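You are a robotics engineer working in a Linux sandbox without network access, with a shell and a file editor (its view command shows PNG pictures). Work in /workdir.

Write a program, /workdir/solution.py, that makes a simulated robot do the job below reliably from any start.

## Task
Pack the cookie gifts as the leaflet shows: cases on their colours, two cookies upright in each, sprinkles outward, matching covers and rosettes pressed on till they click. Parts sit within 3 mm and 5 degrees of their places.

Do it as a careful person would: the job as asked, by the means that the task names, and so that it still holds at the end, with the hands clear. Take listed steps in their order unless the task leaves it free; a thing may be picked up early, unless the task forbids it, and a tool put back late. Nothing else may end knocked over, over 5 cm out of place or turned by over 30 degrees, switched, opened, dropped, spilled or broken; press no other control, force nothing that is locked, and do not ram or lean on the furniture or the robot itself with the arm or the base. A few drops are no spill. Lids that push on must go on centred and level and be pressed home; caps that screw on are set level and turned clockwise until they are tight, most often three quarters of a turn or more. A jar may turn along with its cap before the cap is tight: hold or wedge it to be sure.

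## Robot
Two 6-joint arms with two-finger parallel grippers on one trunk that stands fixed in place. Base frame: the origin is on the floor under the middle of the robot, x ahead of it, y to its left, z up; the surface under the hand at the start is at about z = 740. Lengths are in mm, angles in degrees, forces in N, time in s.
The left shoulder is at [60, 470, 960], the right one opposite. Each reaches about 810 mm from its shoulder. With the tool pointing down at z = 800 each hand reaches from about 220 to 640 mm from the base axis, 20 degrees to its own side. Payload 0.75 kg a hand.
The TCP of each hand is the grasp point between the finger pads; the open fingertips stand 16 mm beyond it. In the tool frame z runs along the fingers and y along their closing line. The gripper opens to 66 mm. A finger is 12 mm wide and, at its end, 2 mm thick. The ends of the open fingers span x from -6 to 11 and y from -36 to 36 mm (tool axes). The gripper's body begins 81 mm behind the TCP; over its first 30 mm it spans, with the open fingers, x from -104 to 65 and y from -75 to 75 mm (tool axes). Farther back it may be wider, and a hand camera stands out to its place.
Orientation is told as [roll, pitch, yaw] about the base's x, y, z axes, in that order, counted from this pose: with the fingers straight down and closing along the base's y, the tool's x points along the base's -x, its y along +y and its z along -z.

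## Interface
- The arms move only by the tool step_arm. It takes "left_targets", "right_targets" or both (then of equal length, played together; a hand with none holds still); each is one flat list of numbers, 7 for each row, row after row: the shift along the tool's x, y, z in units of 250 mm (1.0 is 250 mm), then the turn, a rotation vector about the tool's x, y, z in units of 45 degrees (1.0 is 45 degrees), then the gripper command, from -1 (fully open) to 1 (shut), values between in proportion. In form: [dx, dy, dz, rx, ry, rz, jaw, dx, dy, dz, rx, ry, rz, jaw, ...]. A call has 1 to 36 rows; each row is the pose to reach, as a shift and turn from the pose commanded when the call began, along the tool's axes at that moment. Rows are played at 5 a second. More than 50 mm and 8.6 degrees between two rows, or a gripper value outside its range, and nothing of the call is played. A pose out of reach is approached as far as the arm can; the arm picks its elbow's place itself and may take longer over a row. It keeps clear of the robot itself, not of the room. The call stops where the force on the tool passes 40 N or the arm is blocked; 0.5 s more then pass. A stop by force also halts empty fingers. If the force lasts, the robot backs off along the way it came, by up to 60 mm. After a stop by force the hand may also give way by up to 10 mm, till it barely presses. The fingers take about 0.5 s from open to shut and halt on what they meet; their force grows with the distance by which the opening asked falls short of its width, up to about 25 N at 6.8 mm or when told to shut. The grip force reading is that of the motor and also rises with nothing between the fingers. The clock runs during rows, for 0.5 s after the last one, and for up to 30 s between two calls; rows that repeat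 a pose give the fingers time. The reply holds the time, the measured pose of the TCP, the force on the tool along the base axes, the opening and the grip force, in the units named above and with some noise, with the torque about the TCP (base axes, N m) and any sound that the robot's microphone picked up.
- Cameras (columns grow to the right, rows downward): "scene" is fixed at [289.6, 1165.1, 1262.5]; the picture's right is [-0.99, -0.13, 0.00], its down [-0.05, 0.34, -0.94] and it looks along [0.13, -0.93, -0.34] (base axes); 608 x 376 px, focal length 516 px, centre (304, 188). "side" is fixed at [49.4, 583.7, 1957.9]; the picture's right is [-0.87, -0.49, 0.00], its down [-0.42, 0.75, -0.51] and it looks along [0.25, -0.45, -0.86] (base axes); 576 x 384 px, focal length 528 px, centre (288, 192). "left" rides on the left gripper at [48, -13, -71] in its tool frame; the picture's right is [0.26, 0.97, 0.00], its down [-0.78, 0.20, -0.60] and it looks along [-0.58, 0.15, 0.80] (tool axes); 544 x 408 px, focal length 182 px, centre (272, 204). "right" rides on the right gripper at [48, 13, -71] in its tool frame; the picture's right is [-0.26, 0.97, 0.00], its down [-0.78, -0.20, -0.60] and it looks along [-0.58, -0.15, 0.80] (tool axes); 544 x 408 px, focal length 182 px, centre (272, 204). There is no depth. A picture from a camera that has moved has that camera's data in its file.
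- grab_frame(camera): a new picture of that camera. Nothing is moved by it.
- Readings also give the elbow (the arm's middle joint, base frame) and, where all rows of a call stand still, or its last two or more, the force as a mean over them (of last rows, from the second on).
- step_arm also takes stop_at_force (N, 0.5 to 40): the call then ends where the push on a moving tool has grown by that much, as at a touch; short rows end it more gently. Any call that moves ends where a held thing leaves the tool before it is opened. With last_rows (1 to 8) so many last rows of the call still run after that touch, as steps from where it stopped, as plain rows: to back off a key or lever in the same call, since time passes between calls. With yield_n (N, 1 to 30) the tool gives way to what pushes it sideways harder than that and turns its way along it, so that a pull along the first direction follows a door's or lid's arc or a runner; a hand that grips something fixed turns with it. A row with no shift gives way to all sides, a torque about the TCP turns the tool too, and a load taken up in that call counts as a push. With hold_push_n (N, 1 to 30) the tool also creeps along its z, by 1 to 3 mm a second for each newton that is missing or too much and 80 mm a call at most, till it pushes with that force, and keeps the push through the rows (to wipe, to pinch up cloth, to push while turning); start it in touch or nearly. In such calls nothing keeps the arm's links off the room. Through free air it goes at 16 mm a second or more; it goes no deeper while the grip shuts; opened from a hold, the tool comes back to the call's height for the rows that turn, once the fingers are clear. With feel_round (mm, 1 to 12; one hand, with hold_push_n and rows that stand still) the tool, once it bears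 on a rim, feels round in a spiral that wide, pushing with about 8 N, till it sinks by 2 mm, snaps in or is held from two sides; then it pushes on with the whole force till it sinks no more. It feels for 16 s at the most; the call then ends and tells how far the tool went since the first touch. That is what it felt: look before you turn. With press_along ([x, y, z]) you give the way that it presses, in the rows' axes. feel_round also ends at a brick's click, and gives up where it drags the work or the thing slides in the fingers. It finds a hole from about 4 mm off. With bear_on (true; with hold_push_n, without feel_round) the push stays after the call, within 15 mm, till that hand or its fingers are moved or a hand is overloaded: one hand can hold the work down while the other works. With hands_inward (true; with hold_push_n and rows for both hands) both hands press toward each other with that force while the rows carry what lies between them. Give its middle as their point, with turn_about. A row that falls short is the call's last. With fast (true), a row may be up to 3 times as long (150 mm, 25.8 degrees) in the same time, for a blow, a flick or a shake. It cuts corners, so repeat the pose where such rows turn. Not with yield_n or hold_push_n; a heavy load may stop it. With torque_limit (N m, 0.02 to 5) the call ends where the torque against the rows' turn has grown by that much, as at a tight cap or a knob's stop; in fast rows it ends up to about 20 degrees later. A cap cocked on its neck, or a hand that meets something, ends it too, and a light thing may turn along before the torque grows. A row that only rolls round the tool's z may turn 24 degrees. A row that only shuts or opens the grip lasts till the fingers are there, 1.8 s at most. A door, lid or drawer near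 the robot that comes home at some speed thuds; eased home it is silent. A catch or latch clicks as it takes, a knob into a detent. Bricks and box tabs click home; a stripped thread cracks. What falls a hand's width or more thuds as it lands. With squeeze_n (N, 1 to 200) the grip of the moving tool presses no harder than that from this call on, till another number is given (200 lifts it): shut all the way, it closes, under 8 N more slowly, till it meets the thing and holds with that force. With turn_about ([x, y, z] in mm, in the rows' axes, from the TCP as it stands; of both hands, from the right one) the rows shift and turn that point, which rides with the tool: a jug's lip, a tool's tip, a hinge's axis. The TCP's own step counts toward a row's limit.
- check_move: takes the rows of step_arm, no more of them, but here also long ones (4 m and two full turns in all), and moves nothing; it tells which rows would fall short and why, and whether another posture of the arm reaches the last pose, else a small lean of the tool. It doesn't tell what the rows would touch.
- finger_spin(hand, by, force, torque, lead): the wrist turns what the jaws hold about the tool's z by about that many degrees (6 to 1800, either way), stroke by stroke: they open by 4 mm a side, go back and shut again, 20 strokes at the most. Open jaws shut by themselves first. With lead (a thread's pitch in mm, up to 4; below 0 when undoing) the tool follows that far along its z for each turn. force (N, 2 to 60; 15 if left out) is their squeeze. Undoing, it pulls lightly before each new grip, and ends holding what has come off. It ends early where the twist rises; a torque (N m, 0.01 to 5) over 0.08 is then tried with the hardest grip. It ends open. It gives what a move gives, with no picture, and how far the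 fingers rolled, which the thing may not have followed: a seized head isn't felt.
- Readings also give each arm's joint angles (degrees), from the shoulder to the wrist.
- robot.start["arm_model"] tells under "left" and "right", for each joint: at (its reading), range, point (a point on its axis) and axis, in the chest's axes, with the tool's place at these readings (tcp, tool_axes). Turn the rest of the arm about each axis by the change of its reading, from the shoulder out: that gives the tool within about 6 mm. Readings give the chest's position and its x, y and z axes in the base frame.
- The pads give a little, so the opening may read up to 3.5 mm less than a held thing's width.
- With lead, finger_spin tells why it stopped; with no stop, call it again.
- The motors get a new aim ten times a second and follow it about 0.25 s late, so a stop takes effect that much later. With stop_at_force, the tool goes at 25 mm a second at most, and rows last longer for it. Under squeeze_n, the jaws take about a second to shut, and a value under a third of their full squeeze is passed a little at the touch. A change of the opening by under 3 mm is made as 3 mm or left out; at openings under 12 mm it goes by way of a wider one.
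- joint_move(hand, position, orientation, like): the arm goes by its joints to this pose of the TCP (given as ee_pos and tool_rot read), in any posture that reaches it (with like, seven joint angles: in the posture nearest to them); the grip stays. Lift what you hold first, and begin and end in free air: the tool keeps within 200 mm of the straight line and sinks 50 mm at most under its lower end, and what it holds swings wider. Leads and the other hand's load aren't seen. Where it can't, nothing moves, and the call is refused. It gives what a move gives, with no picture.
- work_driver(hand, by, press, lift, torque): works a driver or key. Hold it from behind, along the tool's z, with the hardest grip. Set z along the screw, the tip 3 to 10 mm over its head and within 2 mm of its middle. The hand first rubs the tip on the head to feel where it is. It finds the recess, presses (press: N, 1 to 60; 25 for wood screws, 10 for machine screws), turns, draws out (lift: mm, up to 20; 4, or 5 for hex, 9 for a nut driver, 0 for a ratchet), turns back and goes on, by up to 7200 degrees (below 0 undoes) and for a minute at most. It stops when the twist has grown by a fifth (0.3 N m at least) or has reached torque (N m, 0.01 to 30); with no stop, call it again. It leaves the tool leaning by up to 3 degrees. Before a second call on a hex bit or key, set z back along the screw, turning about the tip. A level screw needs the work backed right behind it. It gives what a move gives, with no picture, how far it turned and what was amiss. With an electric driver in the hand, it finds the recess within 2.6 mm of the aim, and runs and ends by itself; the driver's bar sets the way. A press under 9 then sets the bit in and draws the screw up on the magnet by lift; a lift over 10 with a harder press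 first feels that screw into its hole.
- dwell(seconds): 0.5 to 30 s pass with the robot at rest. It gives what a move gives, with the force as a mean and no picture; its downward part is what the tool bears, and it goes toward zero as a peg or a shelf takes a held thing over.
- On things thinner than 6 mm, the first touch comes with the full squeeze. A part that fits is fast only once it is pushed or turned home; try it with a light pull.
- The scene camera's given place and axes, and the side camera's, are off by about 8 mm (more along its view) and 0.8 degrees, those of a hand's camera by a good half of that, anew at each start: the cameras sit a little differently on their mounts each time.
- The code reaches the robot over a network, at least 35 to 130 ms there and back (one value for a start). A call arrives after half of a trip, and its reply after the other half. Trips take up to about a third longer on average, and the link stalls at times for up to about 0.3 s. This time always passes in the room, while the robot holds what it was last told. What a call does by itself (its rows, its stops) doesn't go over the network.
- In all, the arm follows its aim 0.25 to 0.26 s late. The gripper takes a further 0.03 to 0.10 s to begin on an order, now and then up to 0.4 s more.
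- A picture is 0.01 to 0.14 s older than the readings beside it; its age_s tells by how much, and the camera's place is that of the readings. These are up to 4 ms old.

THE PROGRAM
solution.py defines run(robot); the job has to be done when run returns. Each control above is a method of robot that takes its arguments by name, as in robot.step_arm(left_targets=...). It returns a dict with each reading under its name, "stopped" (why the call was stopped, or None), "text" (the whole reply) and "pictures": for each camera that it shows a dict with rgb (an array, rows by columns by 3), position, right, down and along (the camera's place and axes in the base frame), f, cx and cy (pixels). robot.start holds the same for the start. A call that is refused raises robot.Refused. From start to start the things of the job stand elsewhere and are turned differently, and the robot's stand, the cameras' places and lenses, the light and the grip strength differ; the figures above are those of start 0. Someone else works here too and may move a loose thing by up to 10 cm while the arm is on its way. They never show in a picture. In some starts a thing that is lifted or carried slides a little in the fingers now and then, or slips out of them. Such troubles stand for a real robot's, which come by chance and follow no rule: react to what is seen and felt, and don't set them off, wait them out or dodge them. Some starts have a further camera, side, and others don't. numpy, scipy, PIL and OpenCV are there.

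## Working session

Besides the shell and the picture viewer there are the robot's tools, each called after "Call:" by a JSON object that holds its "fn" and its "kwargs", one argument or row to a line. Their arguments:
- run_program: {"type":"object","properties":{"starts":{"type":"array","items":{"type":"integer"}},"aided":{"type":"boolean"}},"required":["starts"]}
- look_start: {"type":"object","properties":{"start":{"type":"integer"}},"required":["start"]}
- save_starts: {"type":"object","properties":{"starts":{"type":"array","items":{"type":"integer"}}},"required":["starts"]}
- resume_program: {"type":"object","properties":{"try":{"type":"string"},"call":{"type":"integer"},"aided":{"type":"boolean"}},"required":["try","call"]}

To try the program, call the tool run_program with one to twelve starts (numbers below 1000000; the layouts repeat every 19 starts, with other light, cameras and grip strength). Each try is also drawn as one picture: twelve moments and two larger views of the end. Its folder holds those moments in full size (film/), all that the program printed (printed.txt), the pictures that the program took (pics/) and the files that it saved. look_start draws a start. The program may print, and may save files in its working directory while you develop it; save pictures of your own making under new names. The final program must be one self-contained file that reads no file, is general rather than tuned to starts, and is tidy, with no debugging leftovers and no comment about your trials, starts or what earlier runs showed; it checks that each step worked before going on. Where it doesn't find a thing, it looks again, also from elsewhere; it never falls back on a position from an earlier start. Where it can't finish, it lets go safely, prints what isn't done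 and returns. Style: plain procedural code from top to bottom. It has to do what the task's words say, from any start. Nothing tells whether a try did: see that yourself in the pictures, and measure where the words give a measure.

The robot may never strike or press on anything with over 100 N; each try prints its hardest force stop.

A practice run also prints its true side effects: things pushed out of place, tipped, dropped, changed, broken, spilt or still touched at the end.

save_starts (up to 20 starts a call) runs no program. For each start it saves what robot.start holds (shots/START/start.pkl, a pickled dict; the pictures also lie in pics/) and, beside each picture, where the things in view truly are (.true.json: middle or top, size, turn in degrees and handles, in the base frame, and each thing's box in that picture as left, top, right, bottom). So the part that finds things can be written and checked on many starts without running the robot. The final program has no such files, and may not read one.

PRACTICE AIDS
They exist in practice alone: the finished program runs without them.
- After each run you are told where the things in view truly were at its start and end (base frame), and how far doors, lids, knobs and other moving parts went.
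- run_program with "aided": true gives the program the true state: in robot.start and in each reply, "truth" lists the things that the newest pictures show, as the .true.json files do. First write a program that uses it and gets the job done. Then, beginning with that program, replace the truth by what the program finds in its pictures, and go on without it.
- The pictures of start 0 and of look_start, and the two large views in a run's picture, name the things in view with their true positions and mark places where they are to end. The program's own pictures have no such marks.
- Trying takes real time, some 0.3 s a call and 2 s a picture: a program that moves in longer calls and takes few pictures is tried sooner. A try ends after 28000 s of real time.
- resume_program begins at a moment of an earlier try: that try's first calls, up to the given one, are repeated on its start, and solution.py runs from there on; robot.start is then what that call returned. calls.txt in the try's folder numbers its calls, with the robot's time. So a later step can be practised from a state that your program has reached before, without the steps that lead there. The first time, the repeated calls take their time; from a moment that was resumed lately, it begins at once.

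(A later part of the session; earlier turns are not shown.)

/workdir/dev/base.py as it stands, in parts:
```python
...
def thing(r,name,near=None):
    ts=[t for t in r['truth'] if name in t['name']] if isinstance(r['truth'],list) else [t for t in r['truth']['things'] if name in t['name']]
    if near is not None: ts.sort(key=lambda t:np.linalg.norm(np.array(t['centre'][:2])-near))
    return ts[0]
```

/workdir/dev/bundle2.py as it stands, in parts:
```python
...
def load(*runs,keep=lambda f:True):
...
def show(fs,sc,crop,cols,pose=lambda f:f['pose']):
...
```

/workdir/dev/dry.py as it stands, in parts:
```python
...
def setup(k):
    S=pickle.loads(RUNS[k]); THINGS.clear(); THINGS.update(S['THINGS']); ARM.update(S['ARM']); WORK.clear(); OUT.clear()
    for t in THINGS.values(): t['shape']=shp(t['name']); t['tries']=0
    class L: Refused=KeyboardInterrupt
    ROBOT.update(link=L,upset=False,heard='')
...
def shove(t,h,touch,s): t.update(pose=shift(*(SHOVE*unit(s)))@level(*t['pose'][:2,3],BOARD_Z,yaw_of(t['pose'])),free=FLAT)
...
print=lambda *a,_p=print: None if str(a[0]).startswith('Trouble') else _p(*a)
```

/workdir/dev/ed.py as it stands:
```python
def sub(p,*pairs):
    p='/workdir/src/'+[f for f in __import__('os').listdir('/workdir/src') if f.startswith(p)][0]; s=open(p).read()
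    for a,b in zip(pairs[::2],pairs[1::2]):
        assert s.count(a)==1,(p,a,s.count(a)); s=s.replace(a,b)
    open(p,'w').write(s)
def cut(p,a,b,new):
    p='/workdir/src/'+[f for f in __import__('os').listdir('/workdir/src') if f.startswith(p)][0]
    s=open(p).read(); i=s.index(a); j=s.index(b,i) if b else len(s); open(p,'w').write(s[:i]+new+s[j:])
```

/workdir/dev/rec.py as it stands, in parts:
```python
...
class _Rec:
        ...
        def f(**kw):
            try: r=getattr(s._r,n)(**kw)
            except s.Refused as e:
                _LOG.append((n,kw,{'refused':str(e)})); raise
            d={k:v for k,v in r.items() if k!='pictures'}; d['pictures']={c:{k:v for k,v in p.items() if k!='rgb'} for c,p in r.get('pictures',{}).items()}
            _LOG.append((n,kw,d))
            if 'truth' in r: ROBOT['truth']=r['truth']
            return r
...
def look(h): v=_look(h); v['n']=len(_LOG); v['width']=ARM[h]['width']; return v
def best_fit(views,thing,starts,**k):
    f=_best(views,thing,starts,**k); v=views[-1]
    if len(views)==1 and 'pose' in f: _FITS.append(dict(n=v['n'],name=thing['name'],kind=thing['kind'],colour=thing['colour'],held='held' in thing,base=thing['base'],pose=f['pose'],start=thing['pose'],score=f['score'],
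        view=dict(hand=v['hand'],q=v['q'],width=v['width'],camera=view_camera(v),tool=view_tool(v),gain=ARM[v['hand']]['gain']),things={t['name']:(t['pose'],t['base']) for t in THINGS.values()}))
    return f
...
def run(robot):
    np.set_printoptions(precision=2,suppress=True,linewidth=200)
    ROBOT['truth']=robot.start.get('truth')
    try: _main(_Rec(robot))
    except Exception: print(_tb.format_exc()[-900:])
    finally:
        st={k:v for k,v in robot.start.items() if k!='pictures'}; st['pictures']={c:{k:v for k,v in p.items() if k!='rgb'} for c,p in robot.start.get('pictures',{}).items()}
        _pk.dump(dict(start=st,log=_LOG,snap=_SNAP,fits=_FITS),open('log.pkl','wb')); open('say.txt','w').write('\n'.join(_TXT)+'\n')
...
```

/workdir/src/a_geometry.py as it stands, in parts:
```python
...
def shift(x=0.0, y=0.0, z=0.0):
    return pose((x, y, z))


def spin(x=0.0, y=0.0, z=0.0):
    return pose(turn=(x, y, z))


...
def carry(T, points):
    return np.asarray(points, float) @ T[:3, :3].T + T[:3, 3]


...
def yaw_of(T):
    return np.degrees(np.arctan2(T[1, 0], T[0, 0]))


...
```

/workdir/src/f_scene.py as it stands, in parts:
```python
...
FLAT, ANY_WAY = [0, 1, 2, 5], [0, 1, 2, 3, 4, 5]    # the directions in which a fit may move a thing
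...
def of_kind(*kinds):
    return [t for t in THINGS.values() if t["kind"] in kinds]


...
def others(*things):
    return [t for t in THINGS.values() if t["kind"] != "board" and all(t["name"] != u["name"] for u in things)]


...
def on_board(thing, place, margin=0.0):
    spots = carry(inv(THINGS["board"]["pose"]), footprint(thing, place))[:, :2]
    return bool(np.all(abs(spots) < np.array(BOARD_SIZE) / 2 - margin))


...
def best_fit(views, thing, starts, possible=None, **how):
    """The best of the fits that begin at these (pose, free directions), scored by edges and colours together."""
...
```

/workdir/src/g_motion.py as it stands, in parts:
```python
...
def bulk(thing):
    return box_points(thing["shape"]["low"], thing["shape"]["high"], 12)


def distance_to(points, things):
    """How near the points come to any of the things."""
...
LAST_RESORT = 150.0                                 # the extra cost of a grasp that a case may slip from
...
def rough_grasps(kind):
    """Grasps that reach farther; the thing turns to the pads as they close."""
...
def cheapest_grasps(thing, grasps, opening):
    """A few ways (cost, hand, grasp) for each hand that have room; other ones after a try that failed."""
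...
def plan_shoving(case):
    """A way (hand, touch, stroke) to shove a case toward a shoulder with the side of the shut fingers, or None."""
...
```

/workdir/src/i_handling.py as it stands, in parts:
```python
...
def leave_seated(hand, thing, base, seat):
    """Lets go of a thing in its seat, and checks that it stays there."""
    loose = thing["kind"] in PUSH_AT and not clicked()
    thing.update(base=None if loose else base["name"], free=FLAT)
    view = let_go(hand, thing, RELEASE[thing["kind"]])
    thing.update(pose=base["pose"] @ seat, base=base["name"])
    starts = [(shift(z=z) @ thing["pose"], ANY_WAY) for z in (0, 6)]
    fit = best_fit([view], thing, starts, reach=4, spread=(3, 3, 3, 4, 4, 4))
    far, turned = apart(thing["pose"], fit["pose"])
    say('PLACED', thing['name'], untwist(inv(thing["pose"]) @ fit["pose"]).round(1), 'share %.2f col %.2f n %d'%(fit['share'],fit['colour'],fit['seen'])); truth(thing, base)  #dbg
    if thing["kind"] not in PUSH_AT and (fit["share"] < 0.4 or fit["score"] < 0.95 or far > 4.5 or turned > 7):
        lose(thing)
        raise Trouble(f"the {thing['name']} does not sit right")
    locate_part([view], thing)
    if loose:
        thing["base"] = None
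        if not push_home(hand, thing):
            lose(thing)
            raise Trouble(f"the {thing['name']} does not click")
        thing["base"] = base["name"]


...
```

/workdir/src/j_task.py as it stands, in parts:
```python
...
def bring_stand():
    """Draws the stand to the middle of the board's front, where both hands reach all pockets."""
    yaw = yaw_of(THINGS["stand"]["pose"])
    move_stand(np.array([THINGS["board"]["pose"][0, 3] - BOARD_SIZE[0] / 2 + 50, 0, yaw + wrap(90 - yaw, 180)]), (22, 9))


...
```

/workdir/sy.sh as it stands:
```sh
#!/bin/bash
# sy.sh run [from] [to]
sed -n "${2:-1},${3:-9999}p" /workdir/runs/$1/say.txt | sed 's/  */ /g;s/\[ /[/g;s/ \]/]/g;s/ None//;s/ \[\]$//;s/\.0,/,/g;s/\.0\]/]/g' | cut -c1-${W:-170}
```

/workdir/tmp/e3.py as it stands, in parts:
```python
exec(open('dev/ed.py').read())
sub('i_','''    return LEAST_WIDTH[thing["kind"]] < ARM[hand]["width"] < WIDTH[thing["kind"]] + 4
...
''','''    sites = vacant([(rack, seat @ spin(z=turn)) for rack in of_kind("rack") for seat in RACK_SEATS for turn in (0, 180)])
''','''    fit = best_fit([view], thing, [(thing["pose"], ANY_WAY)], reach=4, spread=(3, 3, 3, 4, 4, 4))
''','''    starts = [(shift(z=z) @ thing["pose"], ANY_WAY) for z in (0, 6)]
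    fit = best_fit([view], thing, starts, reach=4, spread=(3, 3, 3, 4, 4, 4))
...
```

Call:
{"fn": "run_program", "kwargs": {
  "starts": [6,3,5,34,29,0],
  "aided": true
}}

```text
start 6: the program ran to its end; ended at 330 s after 183 calls; force stops 0; side effects: none; picture: runs/028_start6/film.png
truly, at the start (base frame, mm): gift display stand middle [491.0, -22.0, 758.0], turned -89.0 degrees; pink cookie case middle [351.0, -278.0, 760.0], turned 77.0 degrees; gift cookie middle [460.0, 208.0, 780.0], turned -89.0 degrees; gift cookie middle [470.0, -252.0, 780.0], turned -89.0 degrees; red cookie case middle [333.0, 218.0, 760.0], turned 43.0 degrees; gift cookie middle [496.0, 208.0, 780.0], turned -89.0 degrees; gift cookie middle [506.0, -252.0, 780.0], turned -89.0 degrees; teal cookie case middle [594.0, 76.0, 760.0], turned 69.0 degrees; gift cookie middle [532.0, 209.0, 780.0], turned -89.0 degrees; gift cookie middle [542.0, -251.0, 780.0], turned -89.0 degrees; pink striped cover middle [379.0, -374.0, 774.0], turned -82.0 degrees; gold rosette middle [352.0, 318.0, 755.0], turned 29.0 degrees; red striped cover middle [627.0, -295.0, 774.0], turned 154.0 degrees; gold rosette middle [609.0, 249.0, 755.0], turned -157.0 degrees; teal striped cover middle [349.0, -479.0, 770.0], turned 174.0 degrees; gold rosette middle [626.0, 337.0, 755.0], turned -45.0 degrees
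truly, at the end (base frame, mm): gift display stand middle [353.0, 0.0, 758.0], turned -92.0 degrees; pink cookie case middle [356.0, 91.0, 772.0], turned 88.0 degrees; gift cookie middle [460.0, 208.0, 780.0], turned -89.0 degrees; gift cookie middle [470.0, -252.0, 780.0], turned -89.0 degrees; red cookie case middle [333.0, 218.0, 760.0], turned 43.0 degrees; gift cookie middle [496.0, 208.0, 780.0], turned -89.0 degrees; gift cookie middle [506.0, -252.0, 780.0], turned -89.0 degrees; teal cookie case middle [524.0, 79.0, 760.0], turned 98.0 degrees; gift cookie middle [532.0, 209.0, 780.0], turned -89.0 degrees; gift cookie middle [542.0, -251.0, 780.0], turned -89.0 degrees; pink striped cover middle [379.0, -374.0, 774.0], turned -82.0 degrees; gold rosette middle [352.0, 318.0, 755.0], turned 29.0 degrees; red striped cover middle [627.0, -295.0, 774.0], turned 154.0 degrees; gold rosette middle [609.0, 249.0, 755.0], turned -157.0 degrees; teal striped cover middle [350.0, -479.0, 770.0], turned 174.0 degrees; gold rosette middle [626.0, 337.0, 755.0], turned -45.0 degrees
Trouble: the held thing left the tool.
27, in run
    try: _main(_Rec(robot))
         ~~~~~^^^^^^^^^^^^^
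  File "solution.py", line 1993, in run
    _run0(robot)
    ~~~~~^^^^^^^
  File "solution.py", line 1944, in run
    pack_all()
    ~~~~~~~~^^
  File "solution.py", line 1931, in pack_all
    persist(pack, colour, count)
    ~~~~~~~^^^^^^^^^^^^^^^^^^^^^
  File "solution.py", line 1904, in persist
    find_lost()
    ~~~~~~~~~^^
  File "solution.py", line 1984, in find_lost
    _fl()
    ~~~^^
  File "solution.py", line 1369, in find_lost
    search(thing)
    ~~~~~~^^^^^^^
  File "solution.py", line 1357, in search
    if locate_fallen(views, thing, 120):
       ~~~~~~~~~~~~~^^^^^^^^^^^^^^^^^^^
  File "solution.py", line 980, in locate_fallen
    fit = best_fit(views, thing, [(place, ANY_WAY) for place in places], can_lean, spread=(8, 8, 8, 12, 12, 12))
TypeError: best_fit() takes 3 positional arguments but 4 were given

start 3: the program ran to its end; ended at 100 s after 52 calls; force stops 0; side effects: none; picture: runs/028_start3/film.png
truly, at the start (base frame, mm): gift display stand middle [485.0, -70.0, 758.0], turned -90.0 degrees; pink cookie case middle [342.0, -288.0, 760.0], turned -97.0 degrees; gift cookie middle [459.0, 160.0, 780.0], turned -90.0 degrees; gift cookie middle [459.0, -300.0, 780.0], turned -90.0 degrees; red cookie case middle [595.0, -21.0, 760.0], turned -31.0 degrees; gift cookie middle [495.0, 160.0, 780.0], turned -90.0 degrees; gift cookie middle [495.0, -300.0, 780.0], turned -90.0 degrees; teal cookie case middle [322.0, 154.0, 760.0], turned 51.0 degrees; gift cookie middle [531.0, 160.0, 780.0], turned -90.0 degrees; gift cookie middle [531.0, -300.0, 780.0], turned -90.0 degrees; pink striped cover middle [425.0, -535.0, 770.0], turned -95.0 degrees; gold rosette middle [612.0, 265.0, 755.0], turned -2.0 degrees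; red striped cover middle [648.0, -362.0, 772.0], turned -117.0 degrees; gold rosette middle [682.0, 210.0, 747.0], turned -115.0 degrees; teal striped cover middle [329.0, -439.0, 774.0], turned 81.0 degrees; gold rosette middle [324.0, 238.0, 755.0], turned 112.0 degrees
truly, at the end (base frame, mm): gift display stand middle [485.0, -70.0, 758.0], turned -90.0 degrees; pink cookie case middle [342.0, -288.0, 760.0], turned -97.0 degrees; gift cookie middle [459.0, 160.0, 780.0], turned -90.0 degrees; gift cookie middle [459.0, -300.0, 780.0], turned -90.0 degrees; red cookie case middle [595.0, -21.0, 760.0], turned -31.0 degrees; gift cookie middle [495.0, 160.0, 780.0], turned -90.0 degrees; gift cookie middle [495.0, -300.0, 780.0], turned -90.0 degrees; teal cookie case middle [322.0, 153.0, 760.0], turned 51.0 degrees; gift cookie middle [531.0, 160.0, 780.0], turned -90.0 degrees; gift cookie middle [531.0, -300.0, 780.0], turned -90.0 degrees; pink striped cover middle [425.0, -535.0, 770.0], turned -95.0 degrees; gold rosette middle [612.0, 265.0, 755.0], turned -2.0 degrees; red striped cover middle [648.0, -362.0, 772.0], turned -117.0 degrees; gold rosette middle [682.0, 210.0, 747.0], turned -115.0 degrees; teal striped cover middle [329.0, -439.0, 774.0], turned 81.0 degrees; gold rosette middle [324.0, 238.0, 755.0], turned 112.0 degrees
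Trouble: the held thing left the tool.
27, in run
    try: _main(_Rec(robot))
         ~~~~~^^^^^^^^^^^^^
  File "solution.py", line 1993, in run
    _run0(robot)
    ~~~~~^^^^^^^
  File "solution.py", line 1944, in run
    pack_all()
    ~~~~~~~~^^
  File "solution.py", line 1931, in pack_all
    persist(pack, colour, count)
    ~~~~~~~^^^^^^^^^^^^^^^^^^^^^
  File "solution.py", line 1904, in persist
    find_lost()
    ~~~~~~~~~^^
  File "solution.py", line 1984, in find_lost
    _fl()
    ~~~^^
  File "solution.py", line 1369, in find_lost
    search(thing)
    ~~~~~~^^^^^^^
  File "solution.py", line 1357, in search
    if locate_fallen(views, thing, 120):
       ~~~~~~~~~~~~~^^^^^^^^^^^^^^^^^^^
  File "solution.py", line 980, in locate_fallen
    fit = best_fit(views, thing, [(place, ANY_WAY) for place in places], can_lean, spread=(8, 8, 8, 12, 12, 12))
TypeError: best_fit() takes 3 positional arguments but 4 were given

start 5: the program ran to its end; ended at 155 s after 85 calls; force stops 0; side effects: none; picture: runs/028_start5/film.png
truly, at the start (base frame, mm): gift display stand middle [485.0, -20.0, 758.0], turned -90.0 degrees; pink cookie case middle [582.0, -57.0, 760.0], turned -13.0 degrees; gift cookie middle [459.0, 210.0, 780.0], turned -90.0 degrees; gift cookie middle [459.0, -250.0, 780.0], turned -90.0 degrees; red cookie case middle [349.0, 219.0, 760.0], turned 129.0 degrees; gift cookie middle [495.0, 210.0, 780.0], turned -90.0 degrees; gift cookie middle [495.0, -250.0, 780.0], turned -90.0 degrees; teal cookie case middle [387.0, -47.0, 760.0], turned 38.0 degrees; gift cookie middle [531.0, 210.0, 780.0], turned -90.0 degrees; gift cookie middle [531.0, -250.0, 780.0], turned -90.0 degrees; pink striped cover middle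 [473.0, -476.0, 770.0], turned 179.0 degrees; gold rosette middle [631.0, 325.0, 755.0], turned 133.0 degrees; red striped cover middle [667.0, -284.0, 770.0], turned -80.0 degrees; gold rosette middle [484.0, 310.0, 755.0], turned -113.0 degrees; teal striped cover middle [306.0, -362.0, 774.0], turned 97.0 degrees; gold rosette middle [645.0, 262.0, 752.0], turned -161.0 degrees
truly, at the end (base frame, mm): gift display stand middle [348.0, -2.0, 758.0], turned -92.0 degrees; pink cookie case middle [582.0, -59.0, 760.0], turned -12.0 degrees; gift cookie middle [459.0, 210.0, 780.0], turned -90.0 degrees; gift cookie middle [459.0, -250.0, 780.0], turned -90.0 degrees; red cookie case middle [349.0, 219.0, 760.0], turned 129.0 degrees; gift cookie middle [495.0, 210.0, 780.0], turned -90.0 degrees; gift cookie middle [495.0, -250.0, 780.0], turned -90.0 degrees; teal cookie case middle [340.0, -239.0, 760.0], turned 8.0 degrees; gift cookie middle [531.0, 210.0, 780.0], turned -90.0 degrees; gift cookie middle [531.0, -250.0, 780.0], turned -90.0 degrees; pink striped cover middle [473.0, -476.0, 770.0], turned 179.0 degrees; gold rosette middle [631.0, 325.0, 755.0], turned 133.0 degrees; red striped cover middle [667.0, -284.0, 770.0], turned -80.0 degrees; gold rosette middle [484.0, 310.0, 755.0], turned -113.0 degrees; teal striped cover middle [306.0, -362.0, 774.0], turned 97.0 degrees; gold rosette middle [645.0, 262.0, 752.0], turned -161.0 degrees
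Trouble: the held thing left the tool.
27, in run
    try: _main(_Rec(robot))
         ~~~~~^^^^^^^^^^^^^
  File "solution.py", line 1993, in run
    _run0(robot)
    ~~~~~^^^^^^^
  File "solution.py", line 1944, in run
    pack_all()
    ~~~~~~~~^^
  File "solution.py", line 1931, in pack_all
    persist(pack, colour, count)
    ~~~~~~~^^^^^^^^^^^^^^^^^^^^^
  File "solution.py", line 1904, in persist
    find_lost()
    ~~~~~~~~~^^
  File "solution.py", line 1984, in find_lost
    _fl()
    ~~~^^
  File "solution.py", line 1369, in find_lost
    search(thing)
    ~~~~~~^^^^^^^
  File "solution.py", line 1357, in search
    if locate_fallen(views, thing, 120):
       ~~~~~~~~~~~~~^^^^^^^^^^^^^^^^^^^
  File "solution.py", line 980, in locate_fallen
    fit = best_fit(views, thing, [(place, ANY_WAY) for place in places], can_lean, spread=(8, 8, 8, 12, 12, 12))
TypeError: best_fit() takes 3 positional arguments but 4 were given

start 34: the program ran to its end; ended at 396 s after 270 calls; force stops 0; side effects: none; picture: runs/028_start34/film.png
truly, at the start (base frame, mm): gift display stand middle [485.0, -20.0, 758.0], turned -90.0 degrees; pink cookie case middle [343.0, -265.0, 760.0], turned -85.0 degrees; gift cookie middle [459.0, 210.0, 780.0], turned -90.0 degrees; gift cookie middle [459.0, -250.0, 780.0], turned -90.0 degrees; red cookie case middle [577.0, -13.0, 760.0], turned 91.0 degrees; gift cookie middle [495.0, 210.0, 780.0], turned -90.0 degrees; gift cookie middle [495.0, -250.0, 780.0], turned -90.0 degrees; teal cookie case middle [327.0, 14.0, 760.0], turned -90.0 degrees; gift cookie middle [531.0, 210.0, 780.0], turned -90.0 degrees; gift cookie middle [531.0, -250.0, 780.0], turned -90.0 degrees; pink striped cover middle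 [490.0, -475.0, 771.0], turned 45.0 degrees; gold rosette middle [365.0, 323.0, 755.0], turned -135.0 degrees; red striped cover middle [663.0, -368.0, 770.0], turned -102.0 degrees; gold rosette middle [681.0, 305.0, 747.0], turned -14.0 degrees; teal striped cover middle [365.0, -525.0, 766.0], turned 17.0 degrees; gold rosette middle [455.0, 317.0, 755.0], turned -174.0 degrees
truly, at the end (base frame, mm): gift display stand middle [346.0, -7.0, 758.0], turned -92.0 degrees; pink cookie case middle [350.0, 84.0, 772.0], turned -92.0 degrees; gift cookie middle [337.0, 84.0, 790.0], turned -93.0 degrees; gift cookie middle [330.0, -98.0, 790.0], turned -92.0 degrees; red cookie case middle [347.0, -7.0, 772.0], turned 88.0 degrees; gift cookie middle [494.0, 210.0, 780.0], turned -90.0 degrees; gift cookie middle [495.0, -250.0, 780.0], turned -90.0 degrees; teal cookie case middle [343.0, -99.0, 772.0], turned -92.0 degrees; gift cookie middle [530.0, 210.0, 780.0], turned -90.0 degrees; gift cookie middle [531.0, -250.0, 780.0], turned -90.0 degrees; pink striped cover middle [490.0, -475.0, 771.0], turned 45.0 degrees; gold rosette middle [365.0, 323.0, 755.0], turned -135.0 degrees; red striped cover middle [663.0, -368.0, 770.0], turned -102.0 degrees; gold rosette middle [681.0, 305.0, 747.0], turned -14.0 degrees; teal striped cover middle [365.0, -525.0, 766.0], turned 17.0 degrees; gold rosette middle [455.0, 317.0, 755.0], turned -174.0 degrees
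Trouble: the held thing left the tool.
Trouble: the cookie 6 does not sit right.
27, in run
    try: _main(_Rec(robot))
         ~~~~~^^^^^^^^^^^^^
  File "solution.py", line 1993, in run
    _run0(robot)
    ~~~~~^^^^^^^
  File "solution.py", line 1944, in run
    pack_all()
    ~~~~~~~~^^
  File "solution.py", line 1931, in pack_all
    persist(pack, colour, count)
    ~~~~~~~^^^^^^^^^^^^^^^^^^^^^
  File "solution.py", line 1904, in persist
    find_lost()
    ~~~~~~~~~^^
  File "solution.py", line 1984, in find_lost
    _fl()
    ~~~^^
  File "solution.py", line 1369, in find_lost
    search(thing)
    ~~~~~~^^^^^^^
  File "solution.py", line 1357, in search
    if locate_fallen(views, thing, 120):
       ~~~~~~~~~~~~~^^^^^^^^^^^^^^^^^^^
  File "solution.py", line 980, in locate_fallen
    fit = best_fit(views, thing, [(place, ANY_WAY) for place in places], can_lean, spread=(8, 8, 8, 12, 12, 12))
TypeError: best_fit() takes 3 positional arguments but 4 were given

start 29: the program ran to its end; ended at 253 s after 176 calls; force stops 0; side effects: none; picture: runs/028_start29/film.png
truly, at the start (base frame, mm): gift display stand middle [426.0, 62.0, 758.0], turned 176.0 degrees; pink cookie case middle [338.0, -142.0, 760.0], turned -80.0 degrees; gift cookie middle [461.0, 222.0, 780.0], turned -90.0 degrees; gift cookie middle [461.0, -238.0, 780.0], turned -90.0 degrees; red cookie case middle [602.0, -35.0, 760.0], turned 8.0 degrees; gift cookie middle [497.0, 222.0, 780.0], turned -90.0 degrees; gift cookie middle [497.0, -238.0, 780.0], turned -90.0 degrees; teal cookie case middle [345.0, 214.0, 760.0], turned -7.0 degrees; gift cookie middle [533.0, 222.0, 780.0], turned -90.0 degrees; gift cookie middle [533.0, -238.0, 780.0], turned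 -90.0 degrees; pink striped cover middle [532.0, -379.0, 774.0], turned -11.0 degrees; gold rosette middle [348.0, 282.0, 755.0], turned 102.0 degrees; red striped cover middle [655.0, -318.0, 772.0], turned -168.0 degrees; gold rosette middle [483.0, 299.0, 755.0], turned 88.0 degrees; teal striped cover middle [357.0, -335.0, 774.0], turned -141.0 degrees; gold rosette middle [365.0, 340.0, 755.0], turned 127.0 degrees
truly, at the end (base frame, mm): gift display stand middle [355.0, 1.0, 758.0], turned 96.0 degrees; pink cookie case middle [365.0, -90.0, 772.0], turned -84.0 degrees; gift cookie middle [461.0, 221.0, 780.0], turned -90.0 degrees; gift cookie middle [461.0, -239.0, 780.0], turned -90.0 degrees; red cookie case middle [602.0, -35.0, 760.0], turned 8.0 degrees; gift cookie middle [497.0, 221.0, 780.0], turned -90.0 degrees; gift cookie middle [497.0, -239.0, 780.0], turned -90.0 degrees; teal cookie case middle [345.0, 89.0, 776.0], turned -83.0 degrees; gift cookie middle [533.0, 222.0, 780.0], turned -90.0 degrees; gift cookie middle [533.0, -238.0, 780.0], turned -90.0 degrees; pink striped cover middle [532.0, -379.0, 774.0], turned -11.0 degrees; gold rosette middle [348.0, 281.0, 755.0], turned 102.0 degrees; red striped cover middle [655.0, -318.0, 772.0], turned -168.0 degrees; gold rosette middle [483.0, 298.0, 755.0], turned 88.0 degrees; teal striped cover middle [357.0, -336.0, 774.0], turned -141.0 degrees; gold rosette middle [365.0, 339.0, 755.0], turned 127.0 degrees
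Trouble: the held thing left the tool.
27, in run
    try: _main(_Rec(robot))
         ~~~~~^^^^^^^^^^^^^
  File "solution.py", line 1993, in run
    _run0(robot)
    ~~~~~^^^^^^^
  File "solution.py", line 1944, in run
    pack_all()
    ~~~~~~~~^^
  File "solution.py", line 1931, in pack_all
    persist(pack, colour, count)
    ~~~~~~~^^^^^^^^^^^^^^^^^^^^^
  File "solution.py", line 1904, in persist
    find_lost()
    ~~~~~~~~~^^
  File "solution.py", line 1984, in find_lost
    _fl()
    ~~~^^
  File "solution.py", line 1369, in find_lost
    search(thing)
    ~~~~~~^^^^^^^
  File "solution.py", line 1357, in search
    if locate_fallen(views, thing, 120):
       ~~~~~~~~~~~~~^^^^^^^^^^^^^^^^^^^
  File "solution.py", line 980, in locate_fallen
    fit = best_fit(views, thing, [(place, ANY_WAY) for place in places], can_lean, spread=(8, 8, 8, 12, 12, 12))
TypeError: best_fit() takes 3 positional arguments but 4 were given

start 0: the program ran to its end; ended at 346 s after 228 calls; force stops 0; side effects: none; picture: runs/028_start0/film.png
truly, at the start (base frame, mm): gift display stand middle [485.0, -20.0, 758.0], turned -90.0 degrees; pink cookie case middle [310.0, -136.0, 760.0], turned 87.0 degrees; gift cookie middle [459.0, 210.0, 780.0], turned -90.0 degrees; gift cookie middle [459.0, -250.0, 780.0], turned -90.0 degrees; red cookie case middle [583.0, -55.0, 760.0], turned -116.0 degrees; gift cookie middle [495.0, 210.0, 780.0], turned -90.0 degrees; gift cookie middle [495.0, -250.0, 780.0], turned -90.0 degrees; teal cookie case middle [387.0, 66.0, 760.0], turned -29.0 degrees; gift cookie middle [531.0, 210.0, 780.0], turned -90.0 degrees; gift cookie middle [531.0, -250.0, 780.0], turned -90.0 degrees; pink striped cover middle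 [592.0, -382.0, 774.0], turned -45.0 degrees; gold rosette middle [628.0, 270.0, 755.0], turned -71.0 degrees; red striped cover middle [345.0, -309.0, 774.0], turned -42.0 degrees; gold rosette middle [334.0, 349.0, 755.0], turned 25.0 degrees; teal striped cover middle [317.0, -407.0, 774.0], turned -73.0 degrees; gold rosette middle [377.0, 269.0, 755.0], turned 8.0 degrees
truly, at the end (base frame, mm): gift display stand middle [348.0, 0.0, 758.0], turned -92.0 degrees; pink cookie case middle [351.0, 92.0, 772.0], turned -92.0 degrees; gift cookie middle [337.0, 92.0, 790.0], turned -91.0 degrees; gift cookie middle [332.0, -90.0, 790.0], turned -92.0 degrees; red cookie case middle [347.0, 0.0, 772.0], turned -92.0 degrees; gift cookie middle [495.0, 210.0, 780.0], turned -90.0 degrees; gift cookie middle [494.0, -250.0, 780.0], turned -90.0 degrees; teal cookie case middle [344.0, -91.0, 772.0], turned 88.0 degrees; gift cookie middle [531.0, 210.0, 780.0], turned -90.0 degrees; gift cookie middle [530.0, -250.0, 780.0], turned -90.0 degrees; pink striped cover middle [592.0, -382.0, 774.0], turned -45.0 degrees; gold rosette middle [628.0, 270.0, 755.0], turned -71.0 degrees; red striped cover middle [345.0, -309.0, 774.0], turned -42.0 degrees; gold rosette middle [334.0, 349.0, 755.0], turned 25.0 degrees; teal striped cover middle [317.0, -407.0, 774.0], turned -73.0 degrees; gold rosette middle [377.0, 269.0, 755.0], turned 8.0 degrees
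Trouble: the cookie 6 does not sit right.
27, in run
    try: _main(_Rec(robot))
         ~~~~~^^^^^^^^^^^^^
  File "solution.py", line 1993, in run
    _run0(robot)
    ~~~~~^^^^^^^
  File "solution.py", line 1944, in run
    pack_all()
    ~~~~~~~~^^
  File "solution.py", line 1931, in pack_all
    persist(pack, colour, count)
    ~~~~~~~^^^^^^^^^^^^^^^^^^^^^
  File "solution.py", line 1904, in persist
    find_lost()
    ~~~~~~~~~^^
  File "solution.py", line 1984, in find_lost
    _fl()
    ~~~^^
  File "solution.py", line 1369, in find_lost
    search(thing)
    ~~~~~~^^^^^^^
  File "solution.py", line 1357, in search
    if locate_fallen(views, thing, 120):
       ~~~~~~~~~~~~~^^^^^^^^^^^^^^^^^^^
  File "solution.py", line 980, in locate_fallen
    fit = best_fit(views, thing, [(place, ANY_WAY) for place in places], can_lean, spread=(8, 8, 8, 12, 12, 12))
TypeError: best_fit() takes 3 positional arguments but 4 were given
```

```bash
cd /workdir && sed -i 's/^def best_fit(views,thing,starts,\*\*k):/def best_fit(views,thing,starts,*a,**k):/; s/f=_best(views,thing,starts,\*\*k)/f=_best(views,thing,starts,*a,**k)/; s/format_exc()\[-900:\]/format_exc()[-400:]/' dev/rec.py; grep -h -A1 'PLACED cookie' runs/028_start{0,34}/say.txt; W=130 ./sy.sh 028_start6 | grep -A12 SHOVE | head -30; n0=$(grep 'PLACED cookie 6' runs/028_start0/say.txt | sed 's/\[\([0-9]*\)\].*/\1/' | head -1); echo $n0; cat > tmp/v2.py <<'EOF'
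exec(open('/workdir/dev/bundle2.py').read())
o=[]
for r in('028_start0','028_start34'):
    fs=load(r,keep=lambda f:f['kind']=='cookie' and not f['held'] and f['base'] and 'case' in f['base']); print([(f['n'],f['name'],round(f['score'],2)) for f in fs]); o+=fs
show(o[:6],2.2,(150,60,390,250),3)
EOF
python tmp/v2.py
```

```text
[184] PLACED cookie 3 [ 0.   0.4  1.7 -0.5 -1.3  1.3] share 0.67 col 0.47 n 225
[184]      true [  0.5 -14.   18. ] yaw 1.0 tilt 90
--
[217] PLACED cookie 6 [-1.4  0.2  6.1 -0.2 -1.2  0.1] share 0.66 col 0.79 n 222
[217]      true [ 0.6 12.  18. ] yaw 0.0 tilt 90
--
[234] PLACED cookie 3 [-1.3  0.1  1.1 -0.3 -0.1  1. ] share 0.61 col 0.77 n 209
[234]      true [  0.5 -13.   18. ] yaw -1.0 tilt 90
--
[259] PLACED cookie 6 [ 0.6  0.5  6.  -0.6 -1.6  0.5] share 0.77 col 0.71 n 166
[259]      true [ -0.5 -13.   18. ] yaw 0.0 tilt 90
[128] SHOVE teal case [594.76 73.91] left lean 48 [7.09 66.34 0.]
[132] fit teal case [1.5 -1.6 -1. 0. 0. -0.2] share 0.93 col 0.66 n 195 
[134] fit teal case [0.1 0.1 -0. 0. 0. 0.1] share 0.91 col 0.73 n 150 
[136] at grasp [-0.28 0.26 -0.75]
[137] shoved [9.1, -9.7, -6.1]
[140] fit teal case [5.7 -10.4 1.9 -0. -0. 0.9] share 0.94 col 0.71 n 157 
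[140] FETCH teal case left cost 241 lean 25 [525.35 76.66] 100
[143] fit teal case [-1.4 1.1 -0.2 0. 0. -0.5] share 0.95 col 0.84 n 209 
[145] fit teal case [0.1 -0.1 0. 0. 0. 0.1] share 0.94 col 0.82 n 209 
[150] at grasp [-0.02 -0.22 1.22]
[151] closed 48.9 11.9
[153] held [-2. -0.1 -0.1 0. -0.8 0.1] share 0.38 col 0.74 n 187 w 47.5
[155] held [-0.3 -0. 0.7 0. -2.3 -0.] share 0.42 col 0.65 n 187 w 47.5
217
[(184, 'cookie 3', np.float64(1.13)), (217, 'cookie 6', np.float64(1.45))]
[(234, 'cookie 3', np.float64(1.37)), (259, 'cookie 6', np.float64(1.48))]
```

View /workdir/tmp/a.png

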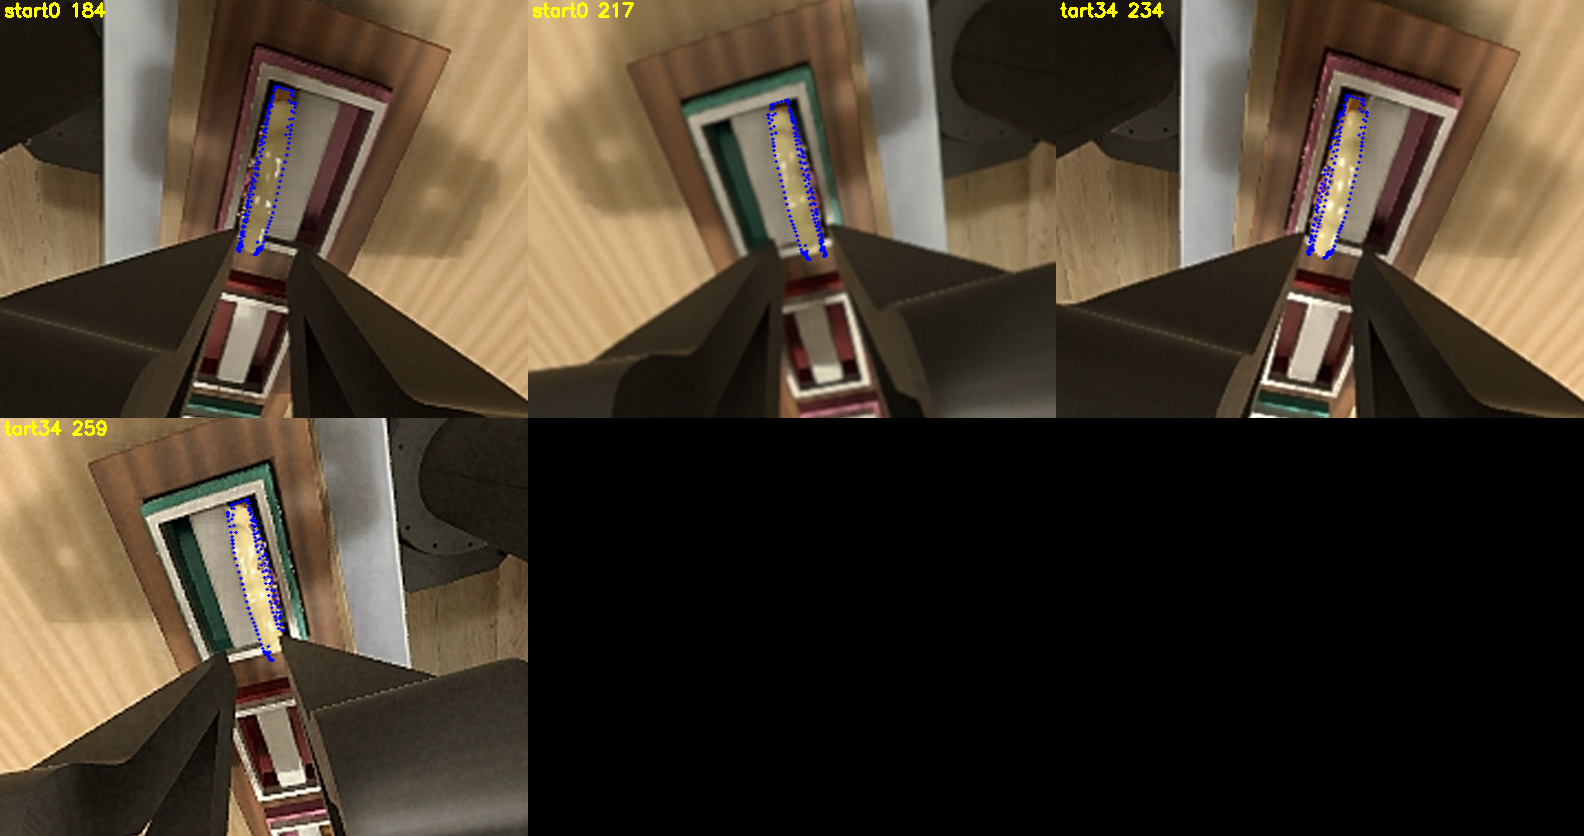

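```bash
cd /workdir && python - <<'EOF'
exec(open('dev/ed.py').read())
sub('i_','''    starts = [(shift(z=z) @ thing["pose"], ANY_WAY) for z in (0, 6)]
    fit = best_fit([view], thing, starts, reach=4, spread=(3, 3, 3, 4, 4, 4))
''','''    fit = best_fit([view], thing, [(thing["pose"], ANY_WAY)], reach=4, spread=(3, 3, 3, 4, 4, 4))
''')
EOF
cat > tmp/dr5.py <<'EOF'
exec(open('/workdir/dev/dry.py').read())
rng=np.random.default_rng(int(sys.argv[1])); import collections; C=collections.Counter()
for k in range(19):
    setup(k); bring_stand()
    for t in of_kind('case'):
        P0=t['pose']
        if P0[0,3]<520: continue
        for rep in range(5):
            for _ in range(200):
                P=shift(*carry(spin(z=rng.uniform(0,360)),(rng.uniform(30,100),0,0)))@P0@spin(z=rng.uniform(-30,30))
                if on_board(t,P,-12) and distance_to(carry(P,bulk(t)),others(t))>5: break
            t['pose']=P; res=[]
            for _ in range(4):
                ways=cheapest_grasps(t,RG if 'RG' in globals() else (RG:=rough_grasps('case')),66)
                res.append('none' if not ways else 'last' if ways[0][0]>LAST_RESORT else 'ok')
                if res[-1]=='ok': break
                p=plan_shoving(t)
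                if not p: break
                shove(t,*p)
            C[tuple(res)]+=1
            if res[-1]=='none': print(k,P[:2,3],round(yaw_of(P)),res)
        t['pose']=P0
print(C)
EOF
(python tmp/dr5.py 1 > tmp/o1.txt 2>&1 &) ; python tmp/dr5.py 2 > tmp/o2.txt 2>&1; sleep 10; cat tmp/o1.txt tmp/o2.txt
```

```text
Counter({('ok',): 50, ('last', 'ok'): 3, ('last', 'last', 'ok'): 1, ('last', 'last'): 1})
Counter({('ok',): 51, ('last',): 2, ('none', 'ok'): 1, ('none', 'last'): 1})
```

```bash
cd /workdir && cat mk.sh && wc -l src/*.py && cat dev/rec.py && cat dev/drop.py dev/x11.py
```

```text
#!/bin/bash
# usage: mk.sh extra files...
cd /workdir; cat src/*.py "$@" dev/rec.py > solution.py; python -m py_compile solution.py && wc -l solution.py
   83 src/a_geometry.py
  207 src/b_arm.py
  214 src/c_shapes.py
  196 src/d_vision.py
  101 src/e_search.py
  215 src/f_scene.py
  240 src/g_motion.py
  115 src/h_survey.py
  364 src/i_handling.py
  213 src/j_task.py
 1948 total


# ======== development wrapper
import pickle as _pk, copy as _cp, time as _tm, builtins as _bi, traceback as _tb
_LOG=[]; _SNAP={}; _TXT=[]
def say(*a): _TXT.append('[%d] '%len(_LOG)+' '.join(str(x) for x in a))
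class _Rec:
    def __init__(s,r): s._r=r; s.start=r.start; s.Refused=r.Refused
    def __getattr__(s,n):
        def f(**kw):
            try: r=getattr(s._r,n)(**kw)
            except s.Refused as e:
                _LOG.append((n,kw,{'refused':str(e)})); raise
            d={k:v for k,v in r.items() if k!='pictures'}; d['pictures']={c:{k:v for k,v in p.items() if k!='rgb'} for c,p in r.get('pictures',{}).items()}
            _LOG.append((n,kw,d))
            if 'truth' in r: ROBOT['truth']=r['truth']
            return r
        return f
def snap(tag):
    _SNAP[len(_LOG)]=(tag,_pk.dumps({k:globals()[k] for k in STATE_NAMES if k in globals()}))
STATE_NAMES=['ARM','THINGS','WORK']
_main=run; _FITS=[]; _look=look; _best=best_fit
def look(h): v=_look(h); v['n']=len(_LOG); v['width']=ARM[h]['width']; return v
def best_fit(views,thing,starts,*a,**k):
    f=_best(views,thing,starts,*a,**k); v=views[-1]
    if len(views)==1 and 'pose' in f: _FITS.append(dict(n=v['n'],name=thing['name'],kind=thing['kind'],colour=thing['colour'],held='held' in thing,base=thing['base'],pose=f['pose'],start=thing['pose'],score=f['score'],
        view=dict(hand=v['hand'],q=v['q'],width=v['width'],camera=view_camera(v),tool=view_tool(v),gain=ARM[v['hand']]['gain']),things={t['name']:(t['pose'],t['base']) for t in THINGS.values()}))
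    return f
def reshape(t): t['shape']=globals()[t['kind']+'_shape'](*([t['colour']] if t['colour'] else []))
def run(robot):
    np.set_printoptions(precision=2,suppress=True,linewidth=200)
    ROBOT['truth']=robot.start.get('truth')
    try: _main(_Rec(robot))
    except Exception: print(_tb.format_exc()[-400:])
    finally:
        st={k:v for k,v in robot.start.items() if k!='pictures'}; st['pictures']={c:{k:v for k,v in p.items() if k!='rgb'} for c,p in robot.start.get('pictures',{}).items()}
        _pk.dump(dict(start=st,log=_LOG,snap=_SNAP,fits=_FITS),open('log.pkl','wb')); open('say.txt','w').write('\n'.join(_TXT)+'\n')
def truth(thing, base):
    if not ROBOT.get('truth'): return
    def one(t):
        ts=[u for u in ROBOT['truth'] if t['kind'] in u['name'].split()[-1] and (t['colour'] or '') in u['name']]
        return min(ts,key=lambda u:norm(np.array(u['centre'][:2])-t['pose'][:2,3])) if ts else None
    a,b=one(thing),one(base)
    if a and b: say('     true', carry(inv(level(*b['centre'],b['yaw'])),a['centre']).round(1), 'yaw %.1f tilt %s'%(wrap(a['yaw']-b['yaw'],180),a['tilt']))

# ======== deliberate drops
import random as _rnd
DROPS=dict(p=0.4,done=set(),kinds=('case','cookie','cover','rosette'),most=99,log=[])
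_play=play
def play(hand,aims,**o):
    t=load_of(hand)
    if not(t and t['kind'] in DROPS['kinds'] and t['name'] not in DROPS['done'] and len(DROPS['done'])<DROPS['most'] and len(aims)>4 and holds(hand,t)
           and _rnd.random()<(DROPS['first'] if t.pop('fresh',0) else DROPS['p']*min(len(aims),18)/18)): return _play(hand,aims,**o)
    k=_rnd.randrange(3,len(aims)); arm=ARM[hand]
    if forward(hand,aims[k]+arm['offset'])[2,3]<tool_pose(hand)[2,3]-25 and _rnd.random()<.5: return _play(hand,aims,**o)
    if t['kind'] in('cookie',) and (forward(hand,aims[min(k+1,len(aims)-1)]+arm['offset'])@t['held'])[2,3]>805: return _play(hand,aims,**o)
    DROPS['done'].add(t['name']); link=ROBOT['link']; wide=min(arm['width']+9,66)
    class L:
        def step_arm(s,**kw):
            key=hand+'_targets'; rows=np.reshape(kw[key],(-1,7)); rows[max(len(rows)-3,1):,6]=1-2*wide/OPEN
            return link.step_arm(**{**kw,key:rows.ravel().tolist()})
        def __getattr__(s,n): return getattr(link,n)
    ROBOT['link']=L()
    try: _play(hand,aims[:min(k+2,34)],**o)
    finally: ROBOT['link']=link
    at=tool_pose(hand)@t['held']
    set_jaw(hand,arm['jaw']); set_jaw(hand,arm['jaw'])
    say('DROP',t['name'],at[:3,3].round(),ROBOT['heard'],'w',arm['width']); DROPS['log'].append(t['name'])
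    raise Trouble('the held thing left the tool')

_grip=grip
def grip(hand,thing,grasp):
    thing['fresh']=1; return _grip(hand,thing,grasp)

_run0=run; _fl=find_lost
def find_lost():
    lost=[t for t in THINGS.values() if not t['sure']]
    if lost: snap('lost '+lost[0]['name'])
    _fl()
    for t in lost:
        k='cookie' if t['kind']=='disc' else t['kind']; c=carry(t['pose'],(0,0,t['shape']['high'][2]/2))
        us=[u for u in ROBOT.get('truth') or [] if u['name'].split()[-1]==k and (t['colour'] or '') in u['name']]
        u=min(us,key=lambda u:norm(u['centre']-c)) if us else dict(centre=c*0,tilt=None)
        say('FOUND',t['name'],t['kind'],c.round(),'tilt %.0f'%tilt_of(t['pose']),'true off',(u['centre']-c).round(1),u['tilt'])
def run(robot):
    _rnd.seed(int(robot.start['left_ee_pos'][0]*1000+robot.start['right_ee_pos'][1]*10)+1)
    DROPS.update(p=0.07,first=0.22)
    _run0(robot)
    print(DROPS['log'])
```

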